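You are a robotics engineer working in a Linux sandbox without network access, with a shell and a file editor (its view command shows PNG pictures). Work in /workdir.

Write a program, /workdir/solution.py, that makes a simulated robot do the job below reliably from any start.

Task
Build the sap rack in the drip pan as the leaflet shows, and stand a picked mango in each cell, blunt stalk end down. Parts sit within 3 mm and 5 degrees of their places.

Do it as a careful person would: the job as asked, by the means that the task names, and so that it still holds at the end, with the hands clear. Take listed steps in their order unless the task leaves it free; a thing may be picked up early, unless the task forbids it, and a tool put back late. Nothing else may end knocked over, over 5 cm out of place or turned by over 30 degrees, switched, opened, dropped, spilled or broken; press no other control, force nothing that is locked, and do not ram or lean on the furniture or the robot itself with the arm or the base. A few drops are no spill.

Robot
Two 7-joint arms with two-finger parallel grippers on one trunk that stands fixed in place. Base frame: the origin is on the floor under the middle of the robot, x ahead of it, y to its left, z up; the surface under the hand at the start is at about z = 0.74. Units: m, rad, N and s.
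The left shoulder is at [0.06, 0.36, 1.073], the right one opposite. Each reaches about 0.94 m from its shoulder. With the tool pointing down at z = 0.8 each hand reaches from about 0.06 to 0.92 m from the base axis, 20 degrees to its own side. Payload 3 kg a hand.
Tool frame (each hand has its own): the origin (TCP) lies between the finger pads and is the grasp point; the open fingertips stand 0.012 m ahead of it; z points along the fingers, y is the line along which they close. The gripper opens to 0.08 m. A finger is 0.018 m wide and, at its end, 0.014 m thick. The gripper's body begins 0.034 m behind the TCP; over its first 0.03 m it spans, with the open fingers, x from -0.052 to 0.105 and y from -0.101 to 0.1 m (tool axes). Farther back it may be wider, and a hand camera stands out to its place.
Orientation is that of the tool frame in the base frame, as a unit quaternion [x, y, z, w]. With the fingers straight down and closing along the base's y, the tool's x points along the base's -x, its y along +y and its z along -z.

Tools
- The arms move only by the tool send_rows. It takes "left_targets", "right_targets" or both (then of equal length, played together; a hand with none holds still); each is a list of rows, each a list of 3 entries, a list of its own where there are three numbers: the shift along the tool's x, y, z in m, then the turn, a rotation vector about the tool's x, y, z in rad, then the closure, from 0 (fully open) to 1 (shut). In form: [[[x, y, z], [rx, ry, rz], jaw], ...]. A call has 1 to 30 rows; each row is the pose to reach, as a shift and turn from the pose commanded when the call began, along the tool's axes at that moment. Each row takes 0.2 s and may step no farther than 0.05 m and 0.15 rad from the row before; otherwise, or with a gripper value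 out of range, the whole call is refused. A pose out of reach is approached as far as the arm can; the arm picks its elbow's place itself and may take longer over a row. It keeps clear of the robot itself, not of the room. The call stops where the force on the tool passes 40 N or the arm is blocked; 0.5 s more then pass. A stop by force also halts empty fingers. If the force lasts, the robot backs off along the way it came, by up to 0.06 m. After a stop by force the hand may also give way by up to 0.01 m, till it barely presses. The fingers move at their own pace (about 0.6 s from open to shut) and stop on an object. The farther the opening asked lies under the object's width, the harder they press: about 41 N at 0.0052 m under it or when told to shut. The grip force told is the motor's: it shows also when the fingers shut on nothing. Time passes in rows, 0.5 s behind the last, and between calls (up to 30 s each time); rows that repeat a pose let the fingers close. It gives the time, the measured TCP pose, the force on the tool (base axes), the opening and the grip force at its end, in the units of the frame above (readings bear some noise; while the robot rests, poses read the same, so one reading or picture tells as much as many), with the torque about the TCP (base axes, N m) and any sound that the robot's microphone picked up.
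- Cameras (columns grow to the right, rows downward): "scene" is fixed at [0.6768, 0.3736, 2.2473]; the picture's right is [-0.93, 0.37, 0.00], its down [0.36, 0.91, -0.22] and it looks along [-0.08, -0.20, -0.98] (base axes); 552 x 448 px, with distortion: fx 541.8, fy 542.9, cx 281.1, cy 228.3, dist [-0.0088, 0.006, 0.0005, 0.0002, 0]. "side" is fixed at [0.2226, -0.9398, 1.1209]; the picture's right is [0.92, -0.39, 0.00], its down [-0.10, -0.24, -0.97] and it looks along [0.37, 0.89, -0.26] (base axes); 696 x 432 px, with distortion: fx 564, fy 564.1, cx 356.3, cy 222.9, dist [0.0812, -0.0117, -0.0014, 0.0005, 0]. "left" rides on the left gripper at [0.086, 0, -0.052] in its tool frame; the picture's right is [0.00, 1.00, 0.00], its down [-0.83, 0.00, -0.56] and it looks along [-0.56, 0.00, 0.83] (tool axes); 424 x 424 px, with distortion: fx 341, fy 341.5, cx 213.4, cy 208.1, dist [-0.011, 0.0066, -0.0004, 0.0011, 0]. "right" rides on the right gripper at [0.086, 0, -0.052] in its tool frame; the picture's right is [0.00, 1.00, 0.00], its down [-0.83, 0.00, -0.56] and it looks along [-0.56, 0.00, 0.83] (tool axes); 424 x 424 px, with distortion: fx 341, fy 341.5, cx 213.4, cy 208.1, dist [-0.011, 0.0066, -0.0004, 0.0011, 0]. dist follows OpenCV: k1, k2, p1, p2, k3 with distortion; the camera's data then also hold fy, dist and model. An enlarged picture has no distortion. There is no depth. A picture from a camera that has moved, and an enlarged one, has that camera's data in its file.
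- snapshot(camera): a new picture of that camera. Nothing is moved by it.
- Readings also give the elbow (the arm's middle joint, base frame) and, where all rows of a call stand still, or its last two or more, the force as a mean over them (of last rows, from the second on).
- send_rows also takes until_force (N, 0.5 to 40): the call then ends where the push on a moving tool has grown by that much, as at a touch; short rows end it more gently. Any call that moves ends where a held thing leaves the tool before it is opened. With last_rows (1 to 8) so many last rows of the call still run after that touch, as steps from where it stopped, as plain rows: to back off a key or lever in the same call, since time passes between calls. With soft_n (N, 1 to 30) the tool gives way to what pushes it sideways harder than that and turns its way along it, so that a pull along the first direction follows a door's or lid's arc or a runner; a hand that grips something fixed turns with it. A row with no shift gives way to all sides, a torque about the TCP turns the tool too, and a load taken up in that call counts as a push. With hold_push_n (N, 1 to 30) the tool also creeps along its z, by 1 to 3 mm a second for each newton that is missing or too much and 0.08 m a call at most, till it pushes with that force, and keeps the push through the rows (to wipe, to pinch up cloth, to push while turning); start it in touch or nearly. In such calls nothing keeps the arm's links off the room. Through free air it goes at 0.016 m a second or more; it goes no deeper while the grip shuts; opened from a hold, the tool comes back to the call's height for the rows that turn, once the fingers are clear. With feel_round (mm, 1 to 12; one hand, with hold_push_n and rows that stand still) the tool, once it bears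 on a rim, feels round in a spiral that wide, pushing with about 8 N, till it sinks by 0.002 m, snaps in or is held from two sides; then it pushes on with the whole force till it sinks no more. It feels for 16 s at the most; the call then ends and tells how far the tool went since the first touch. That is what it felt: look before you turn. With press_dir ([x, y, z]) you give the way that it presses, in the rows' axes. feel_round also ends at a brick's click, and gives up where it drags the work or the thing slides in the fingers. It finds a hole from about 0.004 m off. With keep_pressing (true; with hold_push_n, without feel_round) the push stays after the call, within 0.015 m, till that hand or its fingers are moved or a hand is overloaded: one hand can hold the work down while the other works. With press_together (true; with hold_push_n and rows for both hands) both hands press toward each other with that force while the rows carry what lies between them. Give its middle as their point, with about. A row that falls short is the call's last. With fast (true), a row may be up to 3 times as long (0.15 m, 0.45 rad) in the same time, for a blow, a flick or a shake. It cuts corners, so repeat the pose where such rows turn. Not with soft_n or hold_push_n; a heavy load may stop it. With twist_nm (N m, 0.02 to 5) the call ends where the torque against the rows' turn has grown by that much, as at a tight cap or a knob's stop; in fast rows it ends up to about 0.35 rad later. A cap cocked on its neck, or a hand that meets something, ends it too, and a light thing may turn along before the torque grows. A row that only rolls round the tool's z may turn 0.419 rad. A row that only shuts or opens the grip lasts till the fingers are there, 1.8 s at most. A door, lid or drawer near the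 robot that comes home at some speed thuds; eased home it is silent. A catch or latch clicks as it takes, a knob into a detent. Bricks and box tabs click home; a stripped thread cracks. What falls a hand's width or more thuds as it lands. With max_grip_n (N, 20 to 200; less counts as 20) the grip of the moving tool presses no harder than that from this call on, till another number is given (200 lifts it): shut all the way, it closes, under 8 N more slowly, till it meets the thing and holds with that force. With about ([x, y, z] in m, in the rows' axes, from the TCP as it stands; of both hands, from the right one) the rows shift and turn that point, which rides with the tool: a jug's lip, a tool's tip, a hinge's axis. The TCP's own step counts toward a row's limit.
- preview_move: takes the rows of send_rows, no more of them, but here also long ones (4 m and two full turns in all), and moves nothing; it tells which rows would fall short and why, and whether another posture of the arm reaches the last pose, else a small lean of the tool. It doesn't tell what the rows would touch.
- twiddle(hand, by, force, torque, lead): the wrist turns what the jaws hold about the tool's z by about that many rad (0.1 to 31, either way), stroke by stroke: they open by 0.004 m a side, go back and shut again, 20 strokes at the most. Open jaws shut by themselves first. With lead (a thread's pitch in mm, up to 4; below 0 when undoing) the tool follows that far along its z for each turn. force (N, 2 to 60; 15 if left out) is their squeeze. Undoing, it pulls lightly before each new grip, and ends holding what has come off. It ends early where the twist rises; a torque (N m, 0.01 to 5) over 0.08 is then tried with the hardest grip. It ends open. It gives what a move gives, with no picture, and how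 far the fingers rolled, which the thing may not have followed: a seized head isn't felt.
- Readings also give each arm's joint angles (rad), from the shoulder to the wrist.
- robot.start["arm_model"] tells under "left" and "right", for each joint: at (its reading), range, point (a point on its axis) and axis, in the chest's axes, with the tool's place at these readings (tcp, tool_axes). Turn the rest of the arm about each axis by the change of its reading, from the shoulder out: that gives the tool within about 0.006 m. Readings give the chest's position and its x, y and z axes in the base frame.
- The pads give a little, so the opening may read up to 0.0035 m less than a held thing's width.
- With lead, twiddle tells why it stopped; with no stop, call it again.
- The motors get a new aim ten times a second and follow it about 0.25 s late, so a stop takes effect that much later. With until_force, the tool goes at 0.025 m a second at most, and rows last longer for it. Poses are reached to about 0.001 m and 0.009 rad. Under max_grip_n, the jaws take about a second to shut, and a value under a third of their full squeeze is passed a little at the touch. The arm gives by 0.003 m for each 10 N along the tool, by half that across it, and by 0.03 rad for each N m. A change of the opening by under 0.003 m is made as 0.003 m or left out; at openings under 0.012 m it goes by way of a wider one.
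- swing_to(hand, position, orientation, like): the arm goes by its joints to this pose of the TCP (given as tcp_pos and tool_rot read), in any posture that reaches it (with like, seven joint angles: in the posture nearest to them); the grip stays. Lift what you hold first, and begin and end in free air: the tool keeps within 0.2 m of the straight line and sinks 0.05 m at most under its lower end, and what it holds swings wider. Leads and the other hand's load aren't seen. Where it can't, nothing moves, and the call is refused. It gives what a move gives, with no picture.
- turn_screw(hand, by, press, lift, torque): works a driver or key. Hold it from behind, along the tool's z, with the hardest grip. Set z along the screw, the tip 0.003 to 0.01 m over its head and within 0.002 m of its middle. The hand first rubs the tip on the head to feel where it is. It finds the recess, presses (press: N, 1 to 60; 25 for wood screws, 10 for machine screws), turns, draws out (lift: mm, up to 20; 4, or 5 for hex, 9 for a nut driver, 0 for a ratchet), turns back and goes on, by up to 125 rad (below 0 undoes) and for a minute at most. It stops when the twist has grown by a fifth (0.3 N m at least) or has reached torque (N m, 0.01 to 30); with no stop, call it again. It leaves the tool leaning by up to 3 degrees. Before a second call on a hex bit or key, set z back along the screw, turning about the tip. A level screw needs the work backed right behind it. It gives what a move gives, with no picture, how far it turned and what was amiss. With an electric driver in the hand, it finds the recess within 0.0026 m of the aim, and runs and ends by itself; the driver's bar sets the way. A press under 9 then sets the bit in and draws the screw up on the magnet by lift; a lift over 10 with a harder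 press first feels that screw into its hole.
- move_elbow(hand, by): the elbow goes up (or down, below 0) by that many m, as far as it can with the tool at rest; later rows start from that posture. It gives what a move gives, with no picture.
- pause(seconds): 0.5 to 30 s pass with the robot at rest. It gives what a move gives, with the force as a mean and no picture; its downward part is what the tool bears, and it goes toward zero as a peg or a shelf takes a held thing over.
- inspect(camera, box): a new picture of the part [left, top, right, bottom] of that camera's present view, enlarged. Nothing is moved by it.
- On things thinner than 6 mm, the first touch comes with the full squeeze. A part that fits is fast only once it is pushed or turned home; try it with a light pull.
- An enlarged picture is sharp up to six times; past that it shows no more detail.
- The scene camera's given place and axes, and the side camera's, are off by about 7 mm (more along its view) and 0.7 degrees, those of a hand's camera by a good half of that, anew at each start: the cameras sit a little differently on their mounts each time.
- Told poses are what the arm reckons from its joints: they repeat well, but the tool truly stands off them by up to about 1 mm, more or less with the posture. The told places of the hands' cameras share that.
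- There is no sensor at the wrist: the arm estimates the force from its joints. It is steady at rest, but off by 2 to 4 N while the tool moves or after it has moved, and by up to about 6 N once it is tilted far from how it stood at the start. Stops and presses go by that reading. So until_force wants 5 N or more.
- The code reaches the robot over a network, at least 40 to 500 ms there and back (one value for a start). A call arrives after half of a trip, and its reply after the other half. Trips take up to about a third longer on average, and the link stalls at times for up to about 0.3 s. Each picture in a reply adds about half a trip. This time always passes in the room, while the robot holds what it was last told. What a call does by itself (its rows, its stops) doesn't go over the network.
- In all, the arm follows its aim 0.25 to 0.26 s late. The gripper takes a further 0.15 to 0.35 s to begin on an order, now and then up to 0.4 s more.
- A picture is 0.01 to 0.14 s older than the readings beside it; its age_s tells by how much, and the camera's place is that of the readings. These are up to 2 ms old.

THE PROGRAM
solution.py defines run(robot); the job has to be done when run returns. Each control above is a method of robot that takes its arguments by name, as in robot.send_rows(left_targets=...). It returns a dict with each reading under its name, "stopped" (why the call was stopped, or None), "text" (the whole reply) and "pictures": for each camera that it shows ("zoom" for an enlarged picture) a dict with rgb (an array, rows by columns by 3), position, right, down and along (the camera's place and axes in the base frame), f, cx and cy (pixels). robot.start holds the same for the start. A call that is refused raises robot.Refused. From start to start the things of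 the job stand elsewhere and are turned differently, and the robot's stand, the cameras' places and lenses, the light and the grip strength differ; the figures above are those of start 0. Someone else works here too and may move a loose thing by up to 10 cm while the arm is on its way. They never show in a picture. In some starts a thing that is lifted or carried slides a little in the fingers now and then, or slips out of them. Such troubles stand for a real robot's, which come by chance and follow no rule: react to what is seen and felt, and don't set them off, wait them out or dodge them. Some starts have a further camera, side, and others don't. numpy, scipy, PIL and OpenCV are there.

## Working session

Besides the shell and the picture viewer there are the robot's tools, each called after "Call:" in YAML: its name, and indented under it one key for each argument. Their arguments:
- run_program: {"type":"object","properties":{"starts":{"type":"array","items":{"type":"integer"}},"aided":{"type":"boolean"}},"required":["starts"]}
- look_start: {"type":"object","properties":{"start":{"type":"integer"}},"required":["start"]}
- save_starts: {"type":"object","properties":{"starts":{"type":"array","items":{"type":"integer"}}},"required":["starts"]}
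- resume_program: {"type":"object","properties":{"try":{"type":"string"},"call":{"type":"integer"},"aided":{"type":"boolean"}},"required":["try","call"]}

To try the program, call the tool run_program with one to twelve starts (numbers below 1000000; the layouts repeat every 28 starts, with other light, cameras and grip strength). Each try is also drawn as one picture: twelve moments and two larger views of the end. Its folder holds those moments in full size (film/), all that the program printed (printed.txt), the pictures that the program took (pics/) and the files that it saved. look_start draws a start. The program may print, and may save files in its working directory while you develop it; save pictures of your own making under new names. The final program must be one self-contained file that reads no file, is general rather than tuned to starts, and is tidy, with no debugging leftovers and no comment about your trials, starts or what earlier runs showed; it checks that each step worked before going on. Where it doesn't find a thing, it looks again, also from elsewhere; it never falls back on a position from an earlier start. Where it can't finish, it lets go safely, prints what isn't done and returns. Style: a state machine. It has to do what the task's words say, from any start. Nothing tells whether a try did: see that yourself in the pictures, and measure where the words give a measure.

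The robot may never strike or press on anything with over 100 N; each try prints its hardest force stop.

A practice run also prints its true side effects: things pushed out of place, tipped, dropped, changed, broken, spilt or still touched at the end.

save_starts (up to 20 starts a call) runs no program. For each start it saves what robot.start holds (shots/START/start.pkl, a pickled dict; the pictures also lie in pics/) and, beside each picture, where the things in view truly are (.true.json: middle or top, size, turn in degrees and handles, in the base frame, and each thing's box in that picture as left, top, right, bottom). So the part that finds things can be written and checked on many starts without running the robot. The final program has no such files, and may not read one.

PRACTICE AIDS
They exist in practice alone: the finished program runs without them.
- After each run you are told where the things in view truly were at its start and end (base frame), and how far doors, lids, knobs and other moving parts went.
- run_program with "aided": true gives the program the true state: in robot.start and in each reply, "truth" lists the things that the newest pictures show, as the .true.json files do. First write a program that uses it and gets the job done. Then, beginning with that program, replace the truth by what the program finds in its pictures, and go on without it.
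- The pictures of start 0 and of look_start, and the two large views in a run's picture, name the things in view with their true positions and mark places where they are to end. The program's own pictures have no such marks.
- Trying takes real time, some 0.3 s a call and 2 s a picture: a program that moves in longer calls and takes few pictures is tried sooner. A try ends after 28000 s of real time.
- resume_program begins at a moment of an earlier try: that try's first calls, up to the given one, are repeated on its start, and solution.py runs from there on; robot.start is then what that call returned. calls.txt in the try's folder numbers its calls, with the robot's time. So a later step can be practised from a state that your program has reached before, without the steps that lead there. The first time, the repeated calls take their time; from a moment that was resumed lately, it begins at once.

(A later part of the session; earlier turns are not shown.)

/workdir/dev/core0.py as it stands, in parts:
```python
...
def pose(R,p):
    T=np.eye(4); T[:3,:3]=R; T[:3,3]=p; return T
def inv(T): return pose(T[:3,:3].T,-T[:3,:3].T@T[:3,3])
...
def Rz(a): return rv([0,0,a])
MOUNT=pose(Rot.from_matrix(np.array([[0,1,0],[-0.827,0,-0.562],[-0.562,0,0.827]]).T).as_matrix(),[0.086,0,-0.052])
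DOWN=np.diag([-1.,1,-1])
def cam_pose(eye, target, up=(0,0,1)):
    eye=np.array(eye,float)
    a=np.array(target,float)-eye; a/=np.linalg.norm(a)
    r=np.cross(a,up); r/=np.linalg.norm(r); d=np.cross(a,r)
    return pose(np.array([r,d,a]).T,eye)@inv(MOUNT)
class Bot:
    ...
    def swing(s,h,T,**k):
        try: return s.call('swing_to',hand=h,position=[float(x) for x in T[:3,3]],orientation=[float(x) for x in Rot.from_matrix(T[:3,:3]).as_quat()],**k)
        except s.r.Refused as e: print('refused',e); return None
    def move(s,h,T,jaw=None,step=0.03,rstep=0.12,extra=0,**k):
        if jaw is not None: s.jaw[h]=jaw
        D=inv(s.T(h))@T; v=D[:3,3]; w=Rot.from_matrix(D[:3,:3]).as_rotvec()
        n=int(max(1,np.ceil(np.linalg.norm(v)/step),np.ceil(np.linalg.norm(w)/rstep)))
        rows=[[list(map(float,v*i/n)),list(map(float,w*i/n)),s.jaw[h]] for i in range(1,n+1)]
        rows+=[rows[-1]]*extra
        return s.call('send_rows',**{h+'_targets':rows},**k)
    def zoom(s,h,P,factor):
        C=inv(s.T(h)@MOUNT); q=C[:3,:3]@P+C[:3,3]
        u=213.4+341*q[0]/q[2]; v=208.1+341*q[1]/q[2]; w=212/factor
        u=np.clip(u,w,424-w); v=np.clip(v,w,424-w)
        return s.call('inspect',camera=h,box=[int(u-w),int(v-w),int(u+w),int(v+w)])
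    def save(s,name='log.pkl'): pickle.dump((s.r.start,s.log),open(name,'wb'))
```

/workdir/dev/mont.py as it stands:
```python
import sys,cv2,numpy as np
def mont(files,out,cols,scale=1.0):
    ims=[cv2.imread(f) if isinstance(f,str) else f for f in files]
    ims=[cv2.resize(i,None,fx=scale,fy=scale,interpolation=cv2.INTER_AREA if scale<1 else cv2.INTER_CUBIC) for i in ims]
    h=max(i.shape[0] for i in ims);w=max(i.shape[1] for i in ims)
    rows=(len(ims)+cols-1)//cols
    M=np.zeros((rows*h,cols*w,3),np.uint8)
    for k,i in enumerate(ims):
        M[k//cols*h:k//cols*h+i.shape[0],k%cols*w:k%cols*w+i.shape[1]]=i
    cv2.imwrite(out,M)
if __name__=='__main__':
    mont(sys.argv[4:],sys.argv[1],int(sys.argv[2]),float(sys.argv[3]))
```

Call:
run_program:
  starts: [0]
  aided: true

```text
start 0: the program ran to its end; ended at 21 s after 20 calls; force stops 0; side effects: none; picture: runs/003_start0/film.png
truly, at the start (base frame, m): drip pan middle [0.527, 0.002, 0.753], turned 78.0 degrees; end plate middle [0.5, -0.352, 0.795], turned 35.0 degrees; end plate middle [0.524, -0.387, 0.795], turned 35.0 degrees; cell divider middle [0.428, -0.249, 0.766], turned 35.0 degrees; cell divider middle [0.452, -0.283, 0.766], turned 35.0 degrees; cell divider middle [0.476, -0.318, 0.766], turned 35.0 degrees; bearer rod middle [0.566, 0.362, 0.761], turned -88.0 degrees; side rail middle [0.65, 0.365, 0.766], turned -88.0 degrees; bearer rod middle [0.608, 0.363, 0.761], turned -88.0 degrees; side rail middle [0.692, 0.367, 0.766], turned -88.0 degrees; picked mango middle [0.695, -0.232, 0.763], turned 1.0 degrees; picked mango middle [0.677, -0.324, 0.763], turned -5.0 degrees; picked mango middle [0.732, -0.422, 0.763], turned 17.0 degrees; picked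 mango middle [0.688, 0.05, 0.763], turned -91.0 degrees; rail rest middle [0.629, 0.364, 0.751], turned -88.0 degrees; plate stand middle [0.476, -0.318, 0.75], turned -55.0 degrees
truly, at the end (base frame, m): drip pan middle [0.527, 0.002, 0.753], turned 78.0 degrees; end plate middle [0.5, -0.352, 0.795], turned 35.0 degrees; end plate middle [0.524, -0.387, 0.795], turned 35.0 degrees; cell divider middle [0.428, -0.249, 0.766], turned 35.0 degrees; cell divider middle [0.452, -0.283, 0.766], turned 35.0 degrees; cell divider middle [0.476, -0.318, 0.766], turned 35.0 degrees; bearer rod middle [0.566, 0.362, 0.761], turned -88.0 degrees; side rail middle [0.65, 0.365, 0.766], turned -88.0 degrees; bearer rod middle [0.608, 0.363, 0.761], turned -88.0 degrees; side rail middle [0.692, 0.367, 0.766], turned -88.0 degrees; picked mango middle [0.695, -0.232, 0.763], turned 1.0 degrees; picked mango middle [0.677, -0.324, 0.763], turned -5.0 degrees; picked mango middle [0.732, -0.422, 0.763], turned 17.0 degrees; picked mango middle [0.688, 0.05, 0.763], turned -91.0 degrees; rail rest middle [0.629, 0.364, 0.751], turned -88.0 degrees; plate stand middle [0.476, -0.318, 0.75], turned -55.0 degrees
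': [0.304, 0.005, 0.036], 'yaw': -88.0, 'tilt': 0, 'foot_top_z': [0.748, 0.784]}, {'name': 'bearer rod', 'centre': [0.608, 0.363, 0.761], 'size': [0.293, 0.014, 0.014], 'yaw': -88.0, 'tilt': 9, 'foot_top_z': [0.753, 0.769]}, {'name': 'side rail', 'centre': [0.692, 0.367, 0.766], 'size': [0.304, 0.005, 0.036], 'yaw': -88.0, 'tilt': 0, 'foot_top_z': [0.748, 0.784]}, {'name': 'picked mango', 'centre': [0.695, -0.232, 0.763], 'size': [0.118, 0.056, 0.05], 'yaw': 1.0, 'tilt': 6, 'foot_top_z': [0.732, 0.794]}, {'name': 'picked mango', 'centre': [0.677, -0.324, 0.763], 'size': [0.118, 0.056, 0.05], 'yaw': -5.0, 'tilt': 6, 'foot_top_z': [0.732, 0.794]}, {'name': 'picked mango', 'centre': [0.732, -0.422, 0.763], 'size': [0.118, 0.056, 0.05], 'yaw': 17.0, 'tilt': 6, 'foot_top_z': [0.732, 0.794]}, {'name': 'picked mango', 'centre': [0.688, 0.05, 0.763], 'size': [0.118, 0.056, 0.05], 'yaw': -91.0, 'tilt': 6, 'foot_top_z': [0.732, 0.794]}, {'name': 'rail rest', 'centre': [0.629, 0.364, 0.751], 'size': [0.232, 0.164, 0.022], 'yaw': -88.0, 'tilt': 0, 'foot_top_z': [0.74, 0.762]}, {'name': 'plate stand', 'centre': [0.476, -0.318, 0.75], 'size': [0.21, 0.07, 0.02], 'yaw': -55.0, 'tilt': 0, 'foot_top_z': [0.74, 0.76]}]
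0.29889345169067383 ['stopped', 'text', 'time', 'left_tcp_pos', 'left_tool_rot', 'left_force', 'left_wrist_torque', 'left_gripper_width', 'left_grip_force', 'left_joint angles', 'left_elbow', 'right_tcp_pos', 'right_tool_rot', 'right_force', 'right_wrist_torque', 'right_gripper_width', 'right_grip_force', 'right_joint angles', 'right_elbow', "left joints allow a turn about the tool's z of", 'chest position', 'chest axes', 'truth', 'pictures'] [] time: 1.1
left_tcp_pos: [0.5198, 0.3006, 1.0]
left_tool_rot: [0.0, 1.0, -0.001, 0.0]
left_force: [-0.7, -1.4, -0.7]
left_wrist_torque: [0.06, -0.25, -0.06]
left_gripper_width: 0.08
left_grip_force: 0.0
left_joint angles: [0.082, -0.157, 0.047, 2.447, 0.012, 0.85, 0.119]
left_elbow: [0.0922, 0.3539, 1.3979]
right_tcp_pos: [0.6405, -0.2795, 1.0246]
right_tool_rot: [0.0, 1.0, 0.0, 0.0]
right_force: [0.0, -0.4, -0.1]
right_wrist_torque: [0.04, 0.0, 0.04]
right_gripper_width: 0.08
right_grip_force: 0.1
right_joint angles: [0.091, 0.159, 0.049, 1.99, -0.009, 0.993, 0.145]
right_elbow: [0.1901, -0.3439, 1.3719]
left joints allow a turn about the tool's z of: [3.84, -1.92]
chest position: [0.0, -0.0001, 1.0732]
chest axes: [[1.0, 0.0, 0.0], [0.0, 1.0, 0.0001], [0.0, -0.0001, 1.0]]
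refused it found no way there; nothing moved
```

```bash
cd /workdir; ls runs/003_start0 runs/003_start0/pics/*.png; cat runs/003_start0/calls.txt | tr '\n' ';'; cd runs/003_start0/pics; python3 ../../../dev/mont.py /workdir/dev/m.png 4 1 $(ls *.png | grep -v 000_ )
```

```text
runs/003_start0/pics/000_left.png
runs/003_start0/pics/000_right.png
runs/003_start0/pics/000_scene.png
runs/003_start0/pics/000_side.png
runs/003_start0/pics/003_right.png
runs/003_start0/pics/004_zoom.png
runs/003_start0/pics/005_zoom.png
runs/003_start0/pics/009_right.png
runs/003_start0/pics/010_zoom.png
runs/003_start0/pics/011_zoom.png
runs/003_start0/pics/015_left.png
runs/003_start0/pics/016_zoom.png
runs/003_start0/pics/017_zoom.png
runs/003_start0/pics/018_zoom.png
runs/003_start0/pics/021_left.png
runs/003_start0/pics/022_zoom.png
runs/003_start0/pics/023_zoom.png

runs/003_start0:
calls.txt
film
film.png
log.pkl
pics
printed.txt
solution.py
1 1.1 s send_rows;2 1.5 s snapshot;3 1.8 s inspect;4 2.1 s inspect;5 3.6 s swing_to;6 6.3 s swing_to;7 6.5 s snapshot;8 6.8 s inspect;9 7.1 s inspect;10 10.1 s swing_to;11 14.6 s swing_to;12 14.8 s snapshot;13 15.2 s inspect;14 15.5 s inspect;15 15.8 s inspect;16 20.4 s swing_to;17 20.6 s snapshot;18 21.0 s inspect;19 21.3 s inspect;
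```

View /workdir/dev/m.png

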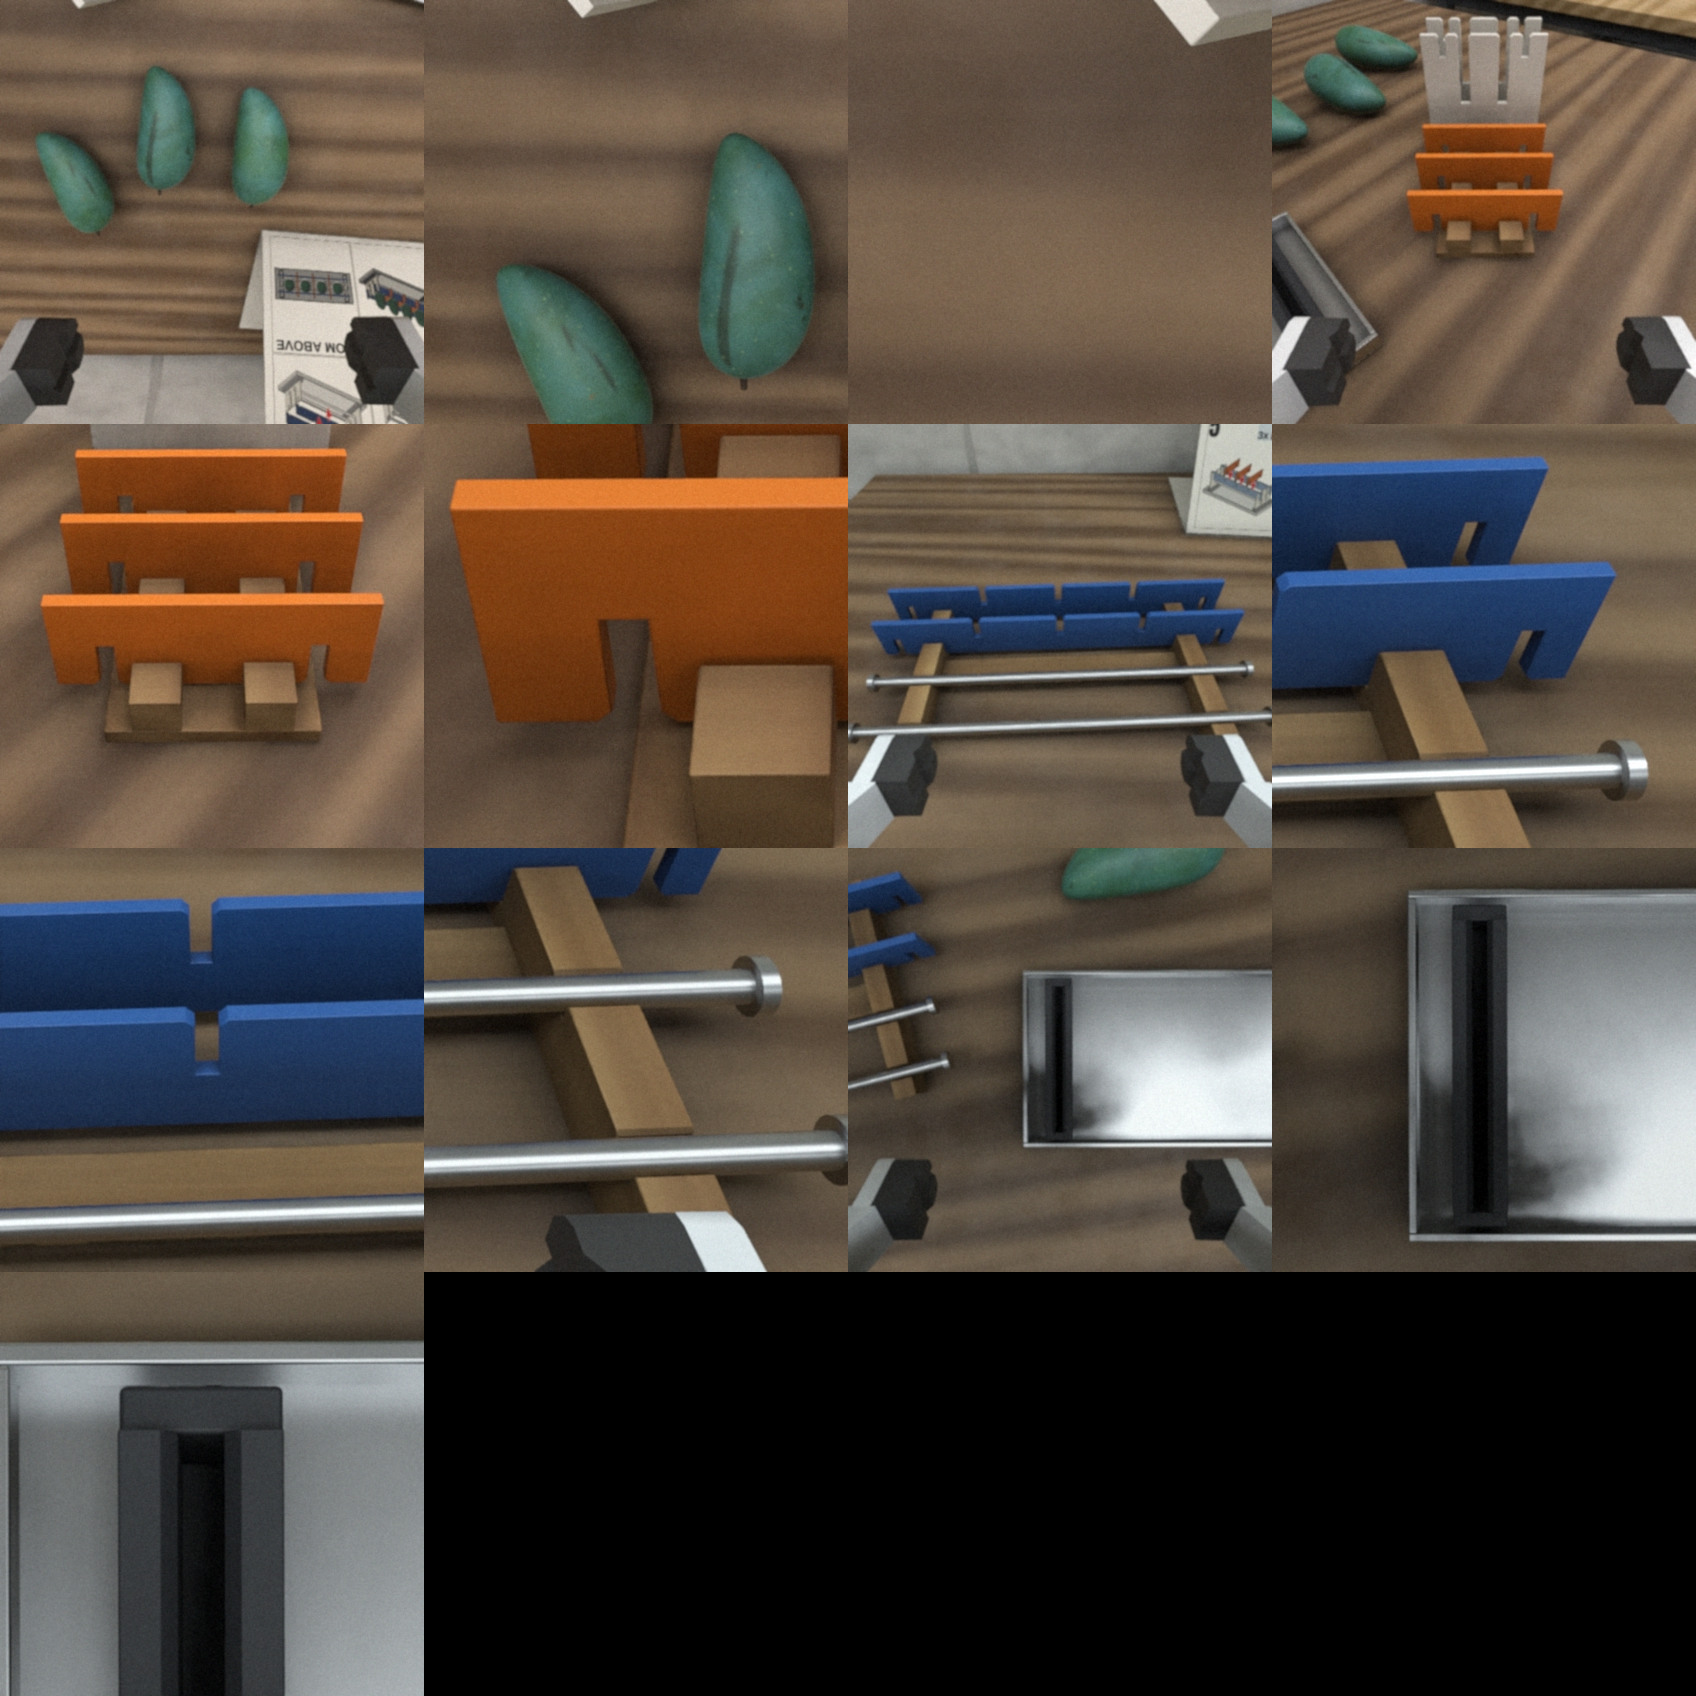

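```bash
cd /workdir; cat > dev/t1.py <<'E'
import sys; sys.path.insert(0,'dev')
from core0 import *
np.set_printoptions(precision=4,suppress=True,linewidth=200)
st,log=pickle.load(open('runs/003_start0/log.pkl','rb'))
last=st
for n,k,r in log:
    if 'left_tcp_pos' in r: last=r
    if n in('snapshot',):
        h=k['camera']; p=list(r['pictures'].values())[0]
        T=pose(Rot.from_quat(last[h+'_tool_rot']).as_matrix(),last[h+'_tcp_pos'])
        C=pose(np.array([p['right'],p['down'],p['along']]).T,p['position'])
        M=inv(T)@C
        print(h,M[:3,3],Rot.from_matrix(MOUNT[:3,:3].T@M[:3,:3]).as_rotvec(),list(r))
    if n=='inspect':
        p=r['pictures']['zoom']; print('   ',k['box'],p['f'],p['cx'],p['cy'],p['position'],r['text'], list(p))
    if n=='swing_to': print(k['position'],r[k['hand']+'_tcp_pos'],np.round(k['orientation'],4),r[k['hand']+'_tool_rot'],r[k['hand']+'_force'])
E
python3 dev/t1.py
```

```text
right [ 0.0866 -0.0005 -0.0516] [-0.0002 -0.0029 -0.0025] ['stopped', 'text', 'taken', 'truth', 'pictures']
    [0, 0, 212, 212] 677.3 426.7 415.3 [ 0.5539 -0.28    1.0762] 1.99 times; it has an f, cx and cy of its own ['position', 'right', 'down', 'along', 'f', 'cx', 'cy', 'age_s', 'rgb']
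    [10, 0, 95, 84] 1682.4 1010.2 1033.6 [ 0.5538 -0.28    1.0762] 4.93 times; it has an f, cx and cy of its own ['position', 'right', 'down', 'along', 'f', 'cx', 'cy', 'age_s', 'rgb']
[0.55, -0.3, 1.05] [0.5502, -0.3006, 1.0503] [0. 1. 0. 0.] [0.001, 1.0, 0.0, 0.002] [0.3, -0.8, -0.3]
[0.3505453355453865, -0.1383832753462645, 0.8417786403841148] [0.3506, -0.1387, 0.842] [ 0.6835 -0.3558  0.5654  0.2943] [0.682, -0.355, 0.566, 0.296] [0.1, -1.3, -0.2]
right [ 0.086   0.0001 -0.0515] [ 0.0006  0.0018 -0.0002] ['stopped', 'text', 'taken', 'truth', 'pictures']
    [116, 113, 309, 305] 747.8 214.2 209.8 [ 0.3307 -0.1102  0.936 ] 2.19 times; it has an f, cx and cy of its own ['position', 'right', 'down', 'along', 'f', 'cx', 'cy', 'age_s', 'rgb']
    [130, 181, 201, 252] 2033.4 498.0 161.7 [ 0.3307 -0.1102  0.936 ] 5.96 times; it has an f, cx and cy of its own ['position', 'right', 'down', 'along', 'f', 'cx', 'cy', 'age_s', 'rgb']
[0.55, -0.3, 1.05] [0.5504, -0.2992, 1.0501] [0. 1. 0. 0.] [0.0, 1.0, 0.0, 0.001] [0.4, -0.1, -0.3]
[0.48496191345069684, 0.365, 0.8717786403841147] [0.4847, 0.365, 0.8713] [0.7705 0.     0.6374 0.    ] [0.771, -0.002, 0.637, -0.001] [0.9, 4.5, 2.6]
left [ 0.0868 -0.0006 -0.0531] [-0.0016  0.0036 -0.0027] ['stopped', 'text', 'taken', 'truth', 'pictures']
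    [297, 146, 419, 267] 1182.0 -289.9 217.2 [0.449  0.3651 0.9667] 3.47 times; it has an f, cx and cy of its own ['position', 'right', 'down', 'along', 'f', 'cx', 'cy', 'age_s', 'rgb']
    [152, 146, 274, 267] 1184.4 213.5 217.4 [0.449  0.365  0.9667] 3.47 times; it has an f, cx and cy of its own ['position', 'right', 'down', 'along', 'f', 'cx', 'cy', 'age_s', 'rgb']
    [302, 206, 424, 327] 1181.3 -306.9 9.1 [0.449  0.365  0.9667] 3.46 times; it has an f, cx and cy of its own ['position', 'right', 'down', 'along', 'f', 'cx', 'cy', 'age_s', 'rgb']
[0.5144978414774208, 0.14472309299198266, 0.9116536315987464] [0.5145, 0.1445, 0.9119] [ 0.9506 -0.1     0.2924  0.0308] [0.95, -0.102, 0.293, 0.03] [-0.4, 1.9, 0.8]
left [ 0.0855 -0.0005 -0.0529] [-0.0012  0.0033 -0.0013] ['stopped', 'text', 'taken', 'truth', 'pictures']
    [107, 102, 319, 314] 680.4 213.0 212.0 [0.5546 0.1361 1.0038] 2.00 times; it has an f, cx and cy of its own ['position', 'right', 'down', 'along', 'f', 'cx', 'cy', 'age_s', 'rgb']
    [177, 111, 248, 182] 2035.8 217.6 579.3 [0.5545 0.1361 1.0039] 5.97 times; it has an f, cx and cy of its own ['position', 'right', 'down', 'along', 'f', 'cx', 'cy', 'age_s', 'rgb']
```

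```bash
cd /workdir; python3 dev/mont.py dev/m.png 8 0.5 $(for s in $(seq 0 19); do echo shots/$s/pics/000_left.png shots/$s/pics/000_right.png; done)
```

```text
(no output)
```

View /workdir/dev/m.png

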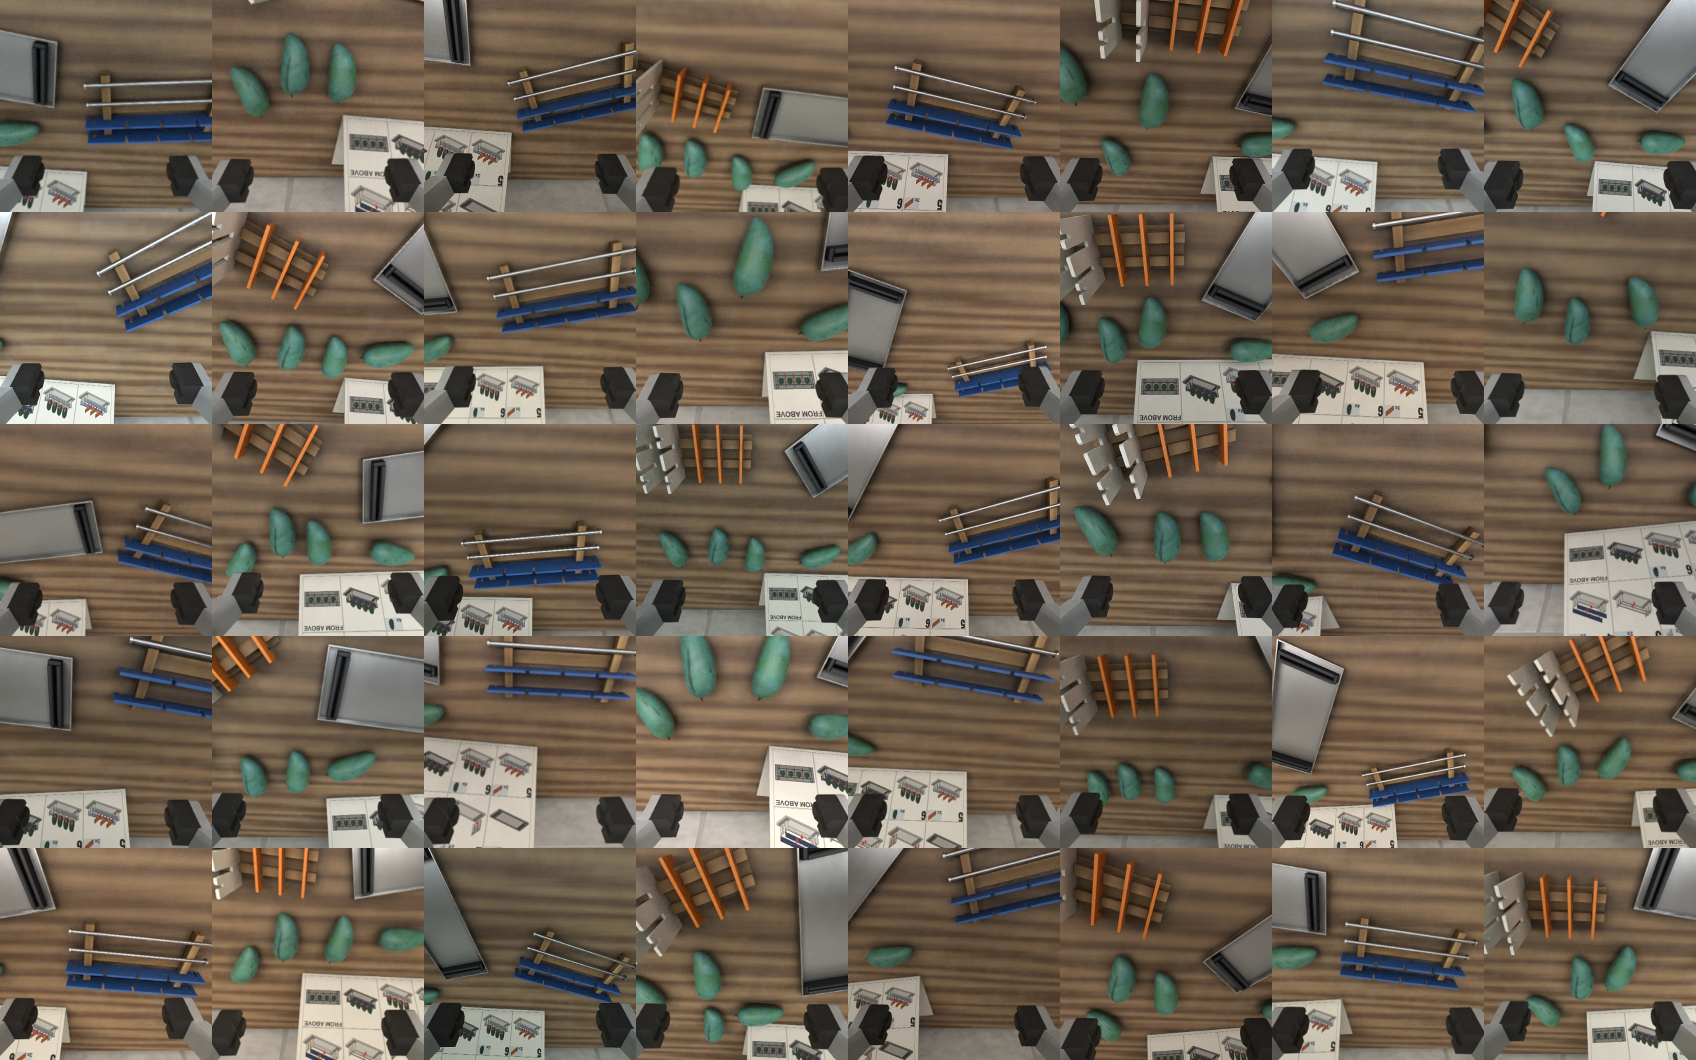

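```bash
cd /workdir; cat dev/core0.py - > solution.py <<'E'
def U(a): return np.array([np.cos(np.radians(a)),np.sin(np.radians(a)),0])
def run(robot):
    b=Bot(robot); Z=np.array([0,0,1.])
    def tag(t): b.log.append(('tag',t,{}))
    def view(h,c,az,el,d,zooms):
        eye=c+d*(np.cos(np.radians(el))*U(az)+np.sin(np.radians(el))*Z)
        # camera side of the hand towards the target, so that the tool stays near upright
        T=cam_pose(eye,c,up=(0,0,-1))
        if T[2,3]<0.87: print('low',T[2,3]); return
        if b.swing(h,T) is None: return
        for P,f in zooms: b.zoom(h,P,f)
    b.swing('left',pose(DOWN,[0.5,0.45,1.05]))
    for h,c in (('right',np.array([0.476,-0.318,0.77])),('left',np.array([0.65,0.365,0.766]))):
        tag(h+'_fingers')
        b.move(h,pose(DOWN,[c[0],c[1],1.0]))
        for jaw in (0,0.5,0.94):
            b.move(h,b.T(h),jaw=jaw,extra=3)
            w=b.last[h+'_gripper_width']/2+0.005
            for sg in (-1,1): b.zoom(h,(b.T(h)@[0,sg*w,0,1])[:3],3.5)
        tag(h+'_roll')
        for a in (-90,-45,0,45,90):
            b.move(h,pose(Rz(np.radians(a+(-45 if h=='right' else 45)*0))@DOWN,[c[0],c[1],0.98]),jaw=0,extra=2)
            b.zoom(h,c,1.4 if h=='right' else 1)
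        b.move(h,pose(DOWN,[c[0],c[1],1.0]))
    tag('plates')
    c=np.array([0.524,-0.387,0.80]); e=U(35)
    for az,el in ((-55,50),(-85,45),(-25,55),(-130,50),(180,50)):
        view('right',c,az,el,0.24,[(c,2.4),(c+0.026*e+0.025*Z,5),(c-0.026*e+0.025*Z,5)])
    tag('dividers')
    c=np.array([0.428,-0.249,0.766])
    for az,el in ((125,50),(160,50),(200,55),(90,60)):
        view('right',c,az,el,0.24,[(c,2.4),(c+0.034*e,5.5)])
    tag('mango')
    c=np.array([0.695,-0.232,0.763])
    for az,el in ((180,88),(180,45),(90,45),(135,45),(225,45),(270,45),(0,65)):
        view('right',c,az,el,0.27,[(c,2.2)])
    b.swing('right',pose(DOWN,[0.5,-0.4,1.05]))
    tag('rails')
    c=np.array([0.65,0.365,0.766]); e=U(-88)
    for off in (-0.125,0,0.125):
        for az,el in ((182,50),(140,55),(225,55)):
            view('left',c+off*e,az,el,0.24,[(c+off*e,1.3),(c+off*e,4)])
    tag('pan')
    c=np.array([0.527,0.002,0.753]); e=U(78)
    for off in (0.137,-0.137):
        for az,el in ((168,80),(168,50),(78,50),(123,50),(213,55)):
            view('left',c+off*e,az,el,0.24,[(c+off*e,1.8),(c+off*e+U(168)*0.05,5.5)])
    for az,el in ((168,80),(168,55),(100,60)):
        view('left',c,az,el,0.38,[(c,1)])
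    b.swing('left',pose(DOWN,[0.5,0.3,1.05]))
    tag('hand')
    b.swing('right',pose(DOWN,[0.55,-0.2,0.98]))
    c=np.array([0.55,-0.2,1.04])
    b.swing('left',cam_pose([0.55,0.2,1.02],c,up=(0,0,1))); b.zoom('left',c,1.5)
    b.move('right',pose(Rz(np.pi/2)@DOWN,[0.55,-0.2,0.98]));b.zoom('left',c,1.5)
    b.save()
E
```

```text
(no output)
```

Call:
run_program:
  starts: [0]

```text
start 0: the program ran to its end; ended at 191 s after 159 calls; force stops 0; side effects: none; picture: runs/004_start0/film.png
truly, at the start (base frame, m): drip pan middle [0.527, 0.002, 0.753], turned 78.0 degrees; end plate middle [0.5, -0.352, 0.795], turned 35.0 degrees; end plate middle [0.524, -0.387, 0.795], turned 35.0 degrees; cell divider middle [0.428, -0.249, 0.766], turned 35.0 degrees; cell divider middle [0.452, -0.283, 0.766], turned 35.0 degrees; cell divider middle [0.476, -0.318, 0.766], turned 35.0 degrees; bearer rod middle [0.566, 0.362, 0.761], turned -88.0 degrees; side rail middle [0.65, 0.365, 0.766], turned -88.0 degrees; bearer rod middle [0.608, 0.363, 0.761], turned -88.0 degrees; side rail middle [0.692, 0.367, 0.766], turned -88.0 degrees; picked mango middle [0.695, -0.232, 0.763], turned 1.0 degrees; picked mango middle [0.677, -0.324, 0.763], turned -5.0 degrees; picked mango middle [0.732, -0.422, 0.763], turned 17.0 degrees; picked mango middle [0.688, 0.05, 0.763], turned -91.0 degrees; rail rest middle [0.629, 0.364, 0.751], turned -88.0 degrees; plate stand middle [0.476, -0.318, 0.75], turned -55.0 degrees
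truly, at the end (base frame, m): drip pan middle [0.527, 0.002, 0.753], turned 78.0 degrees; end plate middle [0.5, -0.352, 0.795], turned 35.0 degrees; end plate middle [0.524, -0.387, 0.795], turned 35.0 degrees; cell divider middle [0.428, -0.249, 0.766], turned 35.0 degrees; cell divider middle [0.452, -0.283, 0.766], turned 35.0 degrees; cell divider middle [0.476, -0.318, 0.766], turned 35.0 degrees; bearer rod middle [0.566, 0.362, 0.761], turned -88.0 degrees; side rail middle [0.65, 0.365, 0.766], turned -88.0 degrees; bearer rod middle [0.608, 0.363, 0.761], turned -88.0 degrees; side rail middle [0.692, 0.367, 0.766], turned -88.0 degrees; picked mango middle [0.695, -0.232, 0.763], turned 1.0 degrees; picked mango middle [0.677, -0.324, 0.763], turned -5.0 degrees; picked mango middle [0.732, -0.422, 0.763], turned 17.0 degrees; picked mango middle [0.688, 0.05, 0.763], turned -91.0 degrees; plate stand middle [0.476, -0.318, 0.75], turned -55.0 degrees; rail rest middle [0.629, 0.364, 0.751], turned -88.0 degrees
refused it found no way there; nothing moved
```

```bash
cd /workdir; cat > dev/data.py <<'E'
import sys; sys.path.insert(0,'/workdir/dev')
from core0 import *
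import cv2
from mont import mont
np.set_printoptions(precision=4,suppress=True,linewidth=200)
def load(path):
    st,log=pickle.load(open(path,'rb'))
    last=st; tag=None; out={}
    for n,k,r in log:
        if n=='tag': tag=k; continue
        if 'left_tcp_pos' in r: last=r
        if n in('inspect','snapshot'):
            h=k['camera']; p=dict(list(r['pictures'].values())[0])
            p['hand']=h; p['last']=last
            p['C']=pose(Rot.from_matrix(np.array([p['right'],p['down'],p['along']]).T).as_matrix(),p['position'])
            if h in('left','right'):
                p['T']=pose(Rot.from_quat(last[h+'_tool_rot']).as_matrix(),last[h+'_tcp_pos']); p['q']=np.array(last[h+'_joint angles']); p['w']=last[h+'_gripper_width']
            out.setdefault(tag,[]).append(p)
    return st,out
def bgr(p): return np.ascontiguousarray(p['rgb'][...,::-1])
E
python3 -c "
import sys; sys.path.insert(0,'dev')
from data import *
st,D=load('runs/004_start0/log.pkl')
for k,v in D.items(): print(k,len(v))
mont([bgr(p) for p in D['right_fingers']+D['hand']+D['plates'][:3]+D['right_roll'][2:3]],'dev/m.png',4)
for h in ('left','right'):
  for p in D[h+'_roll']:
    M=inv(p['T'])@p['C']; print(h,M[:3,3],Rot.from_matrix(MOUNT[:3,:3].T@M[:3,:3]).as_rotvec(),p['q'],p['T'][:3,3])
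"
```

```text
right_fingers 6
right_roll 5
left_fingers 6
left_roll 5
plates 15
dividers 8
mango 7
rails 18
pan 23
hand 2
left [ 0.087  -0.0008 -0.0526] [-0.0046  0.0004 -0.002 ] [-0.054  0.225  0.047  2.021 -0.017  0.897 -1.569] [0.6496 0.3658 0.98  ]
left [ 0.0874 -0.0006 -0.0525] [-0.0029 -0.0018 -0.0023] [ 0.016  0.225 -0.024  2.019  0.005  0.899 -0.794] [0.65   0.3648 0.9802]
left [ 0.0874  0.0005 -0.0526] [-0.0001 -0.0022 -0.0027] [ 0.082  0.225 -0.096  2.021  0.03   0.895 -0.03 ] [0.6499 0.3648 0.9802]
left [ 0.0868  0.0013 -0.0522] [ 0.003  -0.0013 -0.0015] [ 0.154  0.227 -0.169  2.025  0.051  0.892  0.744] [0.6503 0.365  0.9798]
left [ 0.0858  0.0015 -0.0521] [ 0.0028 -0.0004 -0.0004] [ 0.225  0.23  -0.244  2.023  0.068  0.894  1.518] [0.6503 0.3653 0.9801]
right [ 0.0859 -0.0003 -0.0519] [-0.0041 -0.0006  0.0006] [-0.133 -0.262  0.237  2.608  0.086  0.794  1.606] [ 0.4762 -0.3181  0.98  ]
right [ 0.0859 -0.0007 -0.0521] [-0.0015 -0.0021 -0.0014] [-0.037 -0.258  0.14   2.608  0.049  0.791  0.857] [ 0.4762 -0.3179  0.9803]
right [ 0.0867 -0.0006 -0.052 ] [ 0.001  -0.0046 -0.0026] [ 0.061 -0.257  0.038  2.611  0.019  0.785  0.079] [ 0.4762 -0.3181  0.98  ]
right [ 0.0869 -0.0005 -0.0519] [ 0.0032 -0.0017 -0.0022] [ 0.155 -0.26  -0.054  2.616 -0.024  0.78  -0.661] [ 0.4755 -0.3179  0.9797]
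right [ 0.0872  0.0002 -0.0517] [ 0.0031 -0.0006 -0.0001] [ 0.253 -0.258 -0.154  2.608 -0.056  0.792 -1.433] [ 0.4758 -0.318   0.9799]
```

View /workdir/dev/m.png

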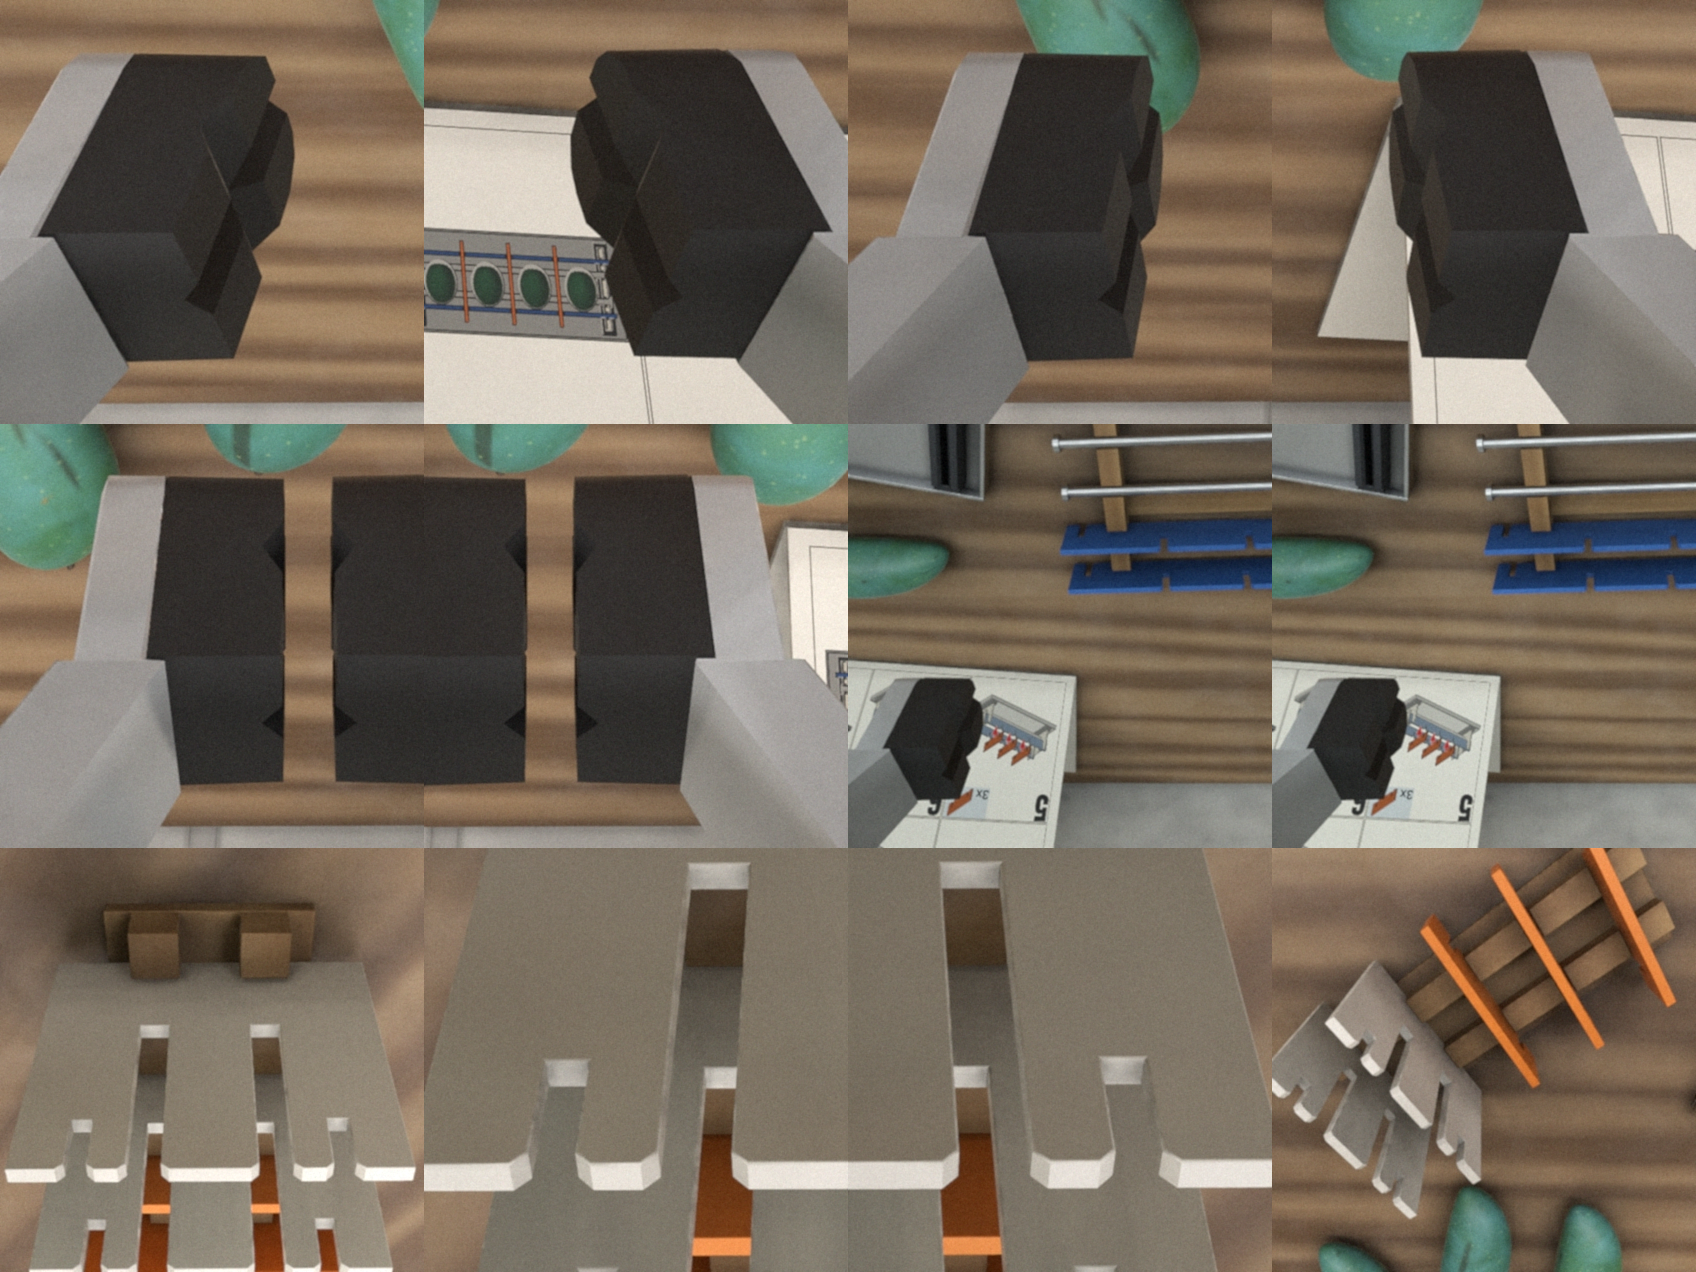

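```bash
cd /workdir; python3 -c "
import sys; sys.path.insert(0,'dev')
from data import *
st,D=load('runs/004_start0/log.pkl')
P=D['pan']
mont([bgr(p) for p in [P[i] for i in (2,3,4,5,6,7,9,21)]+D['mango'][:4]],'dev/m.png',4)
"
```

```text
(no output)
```

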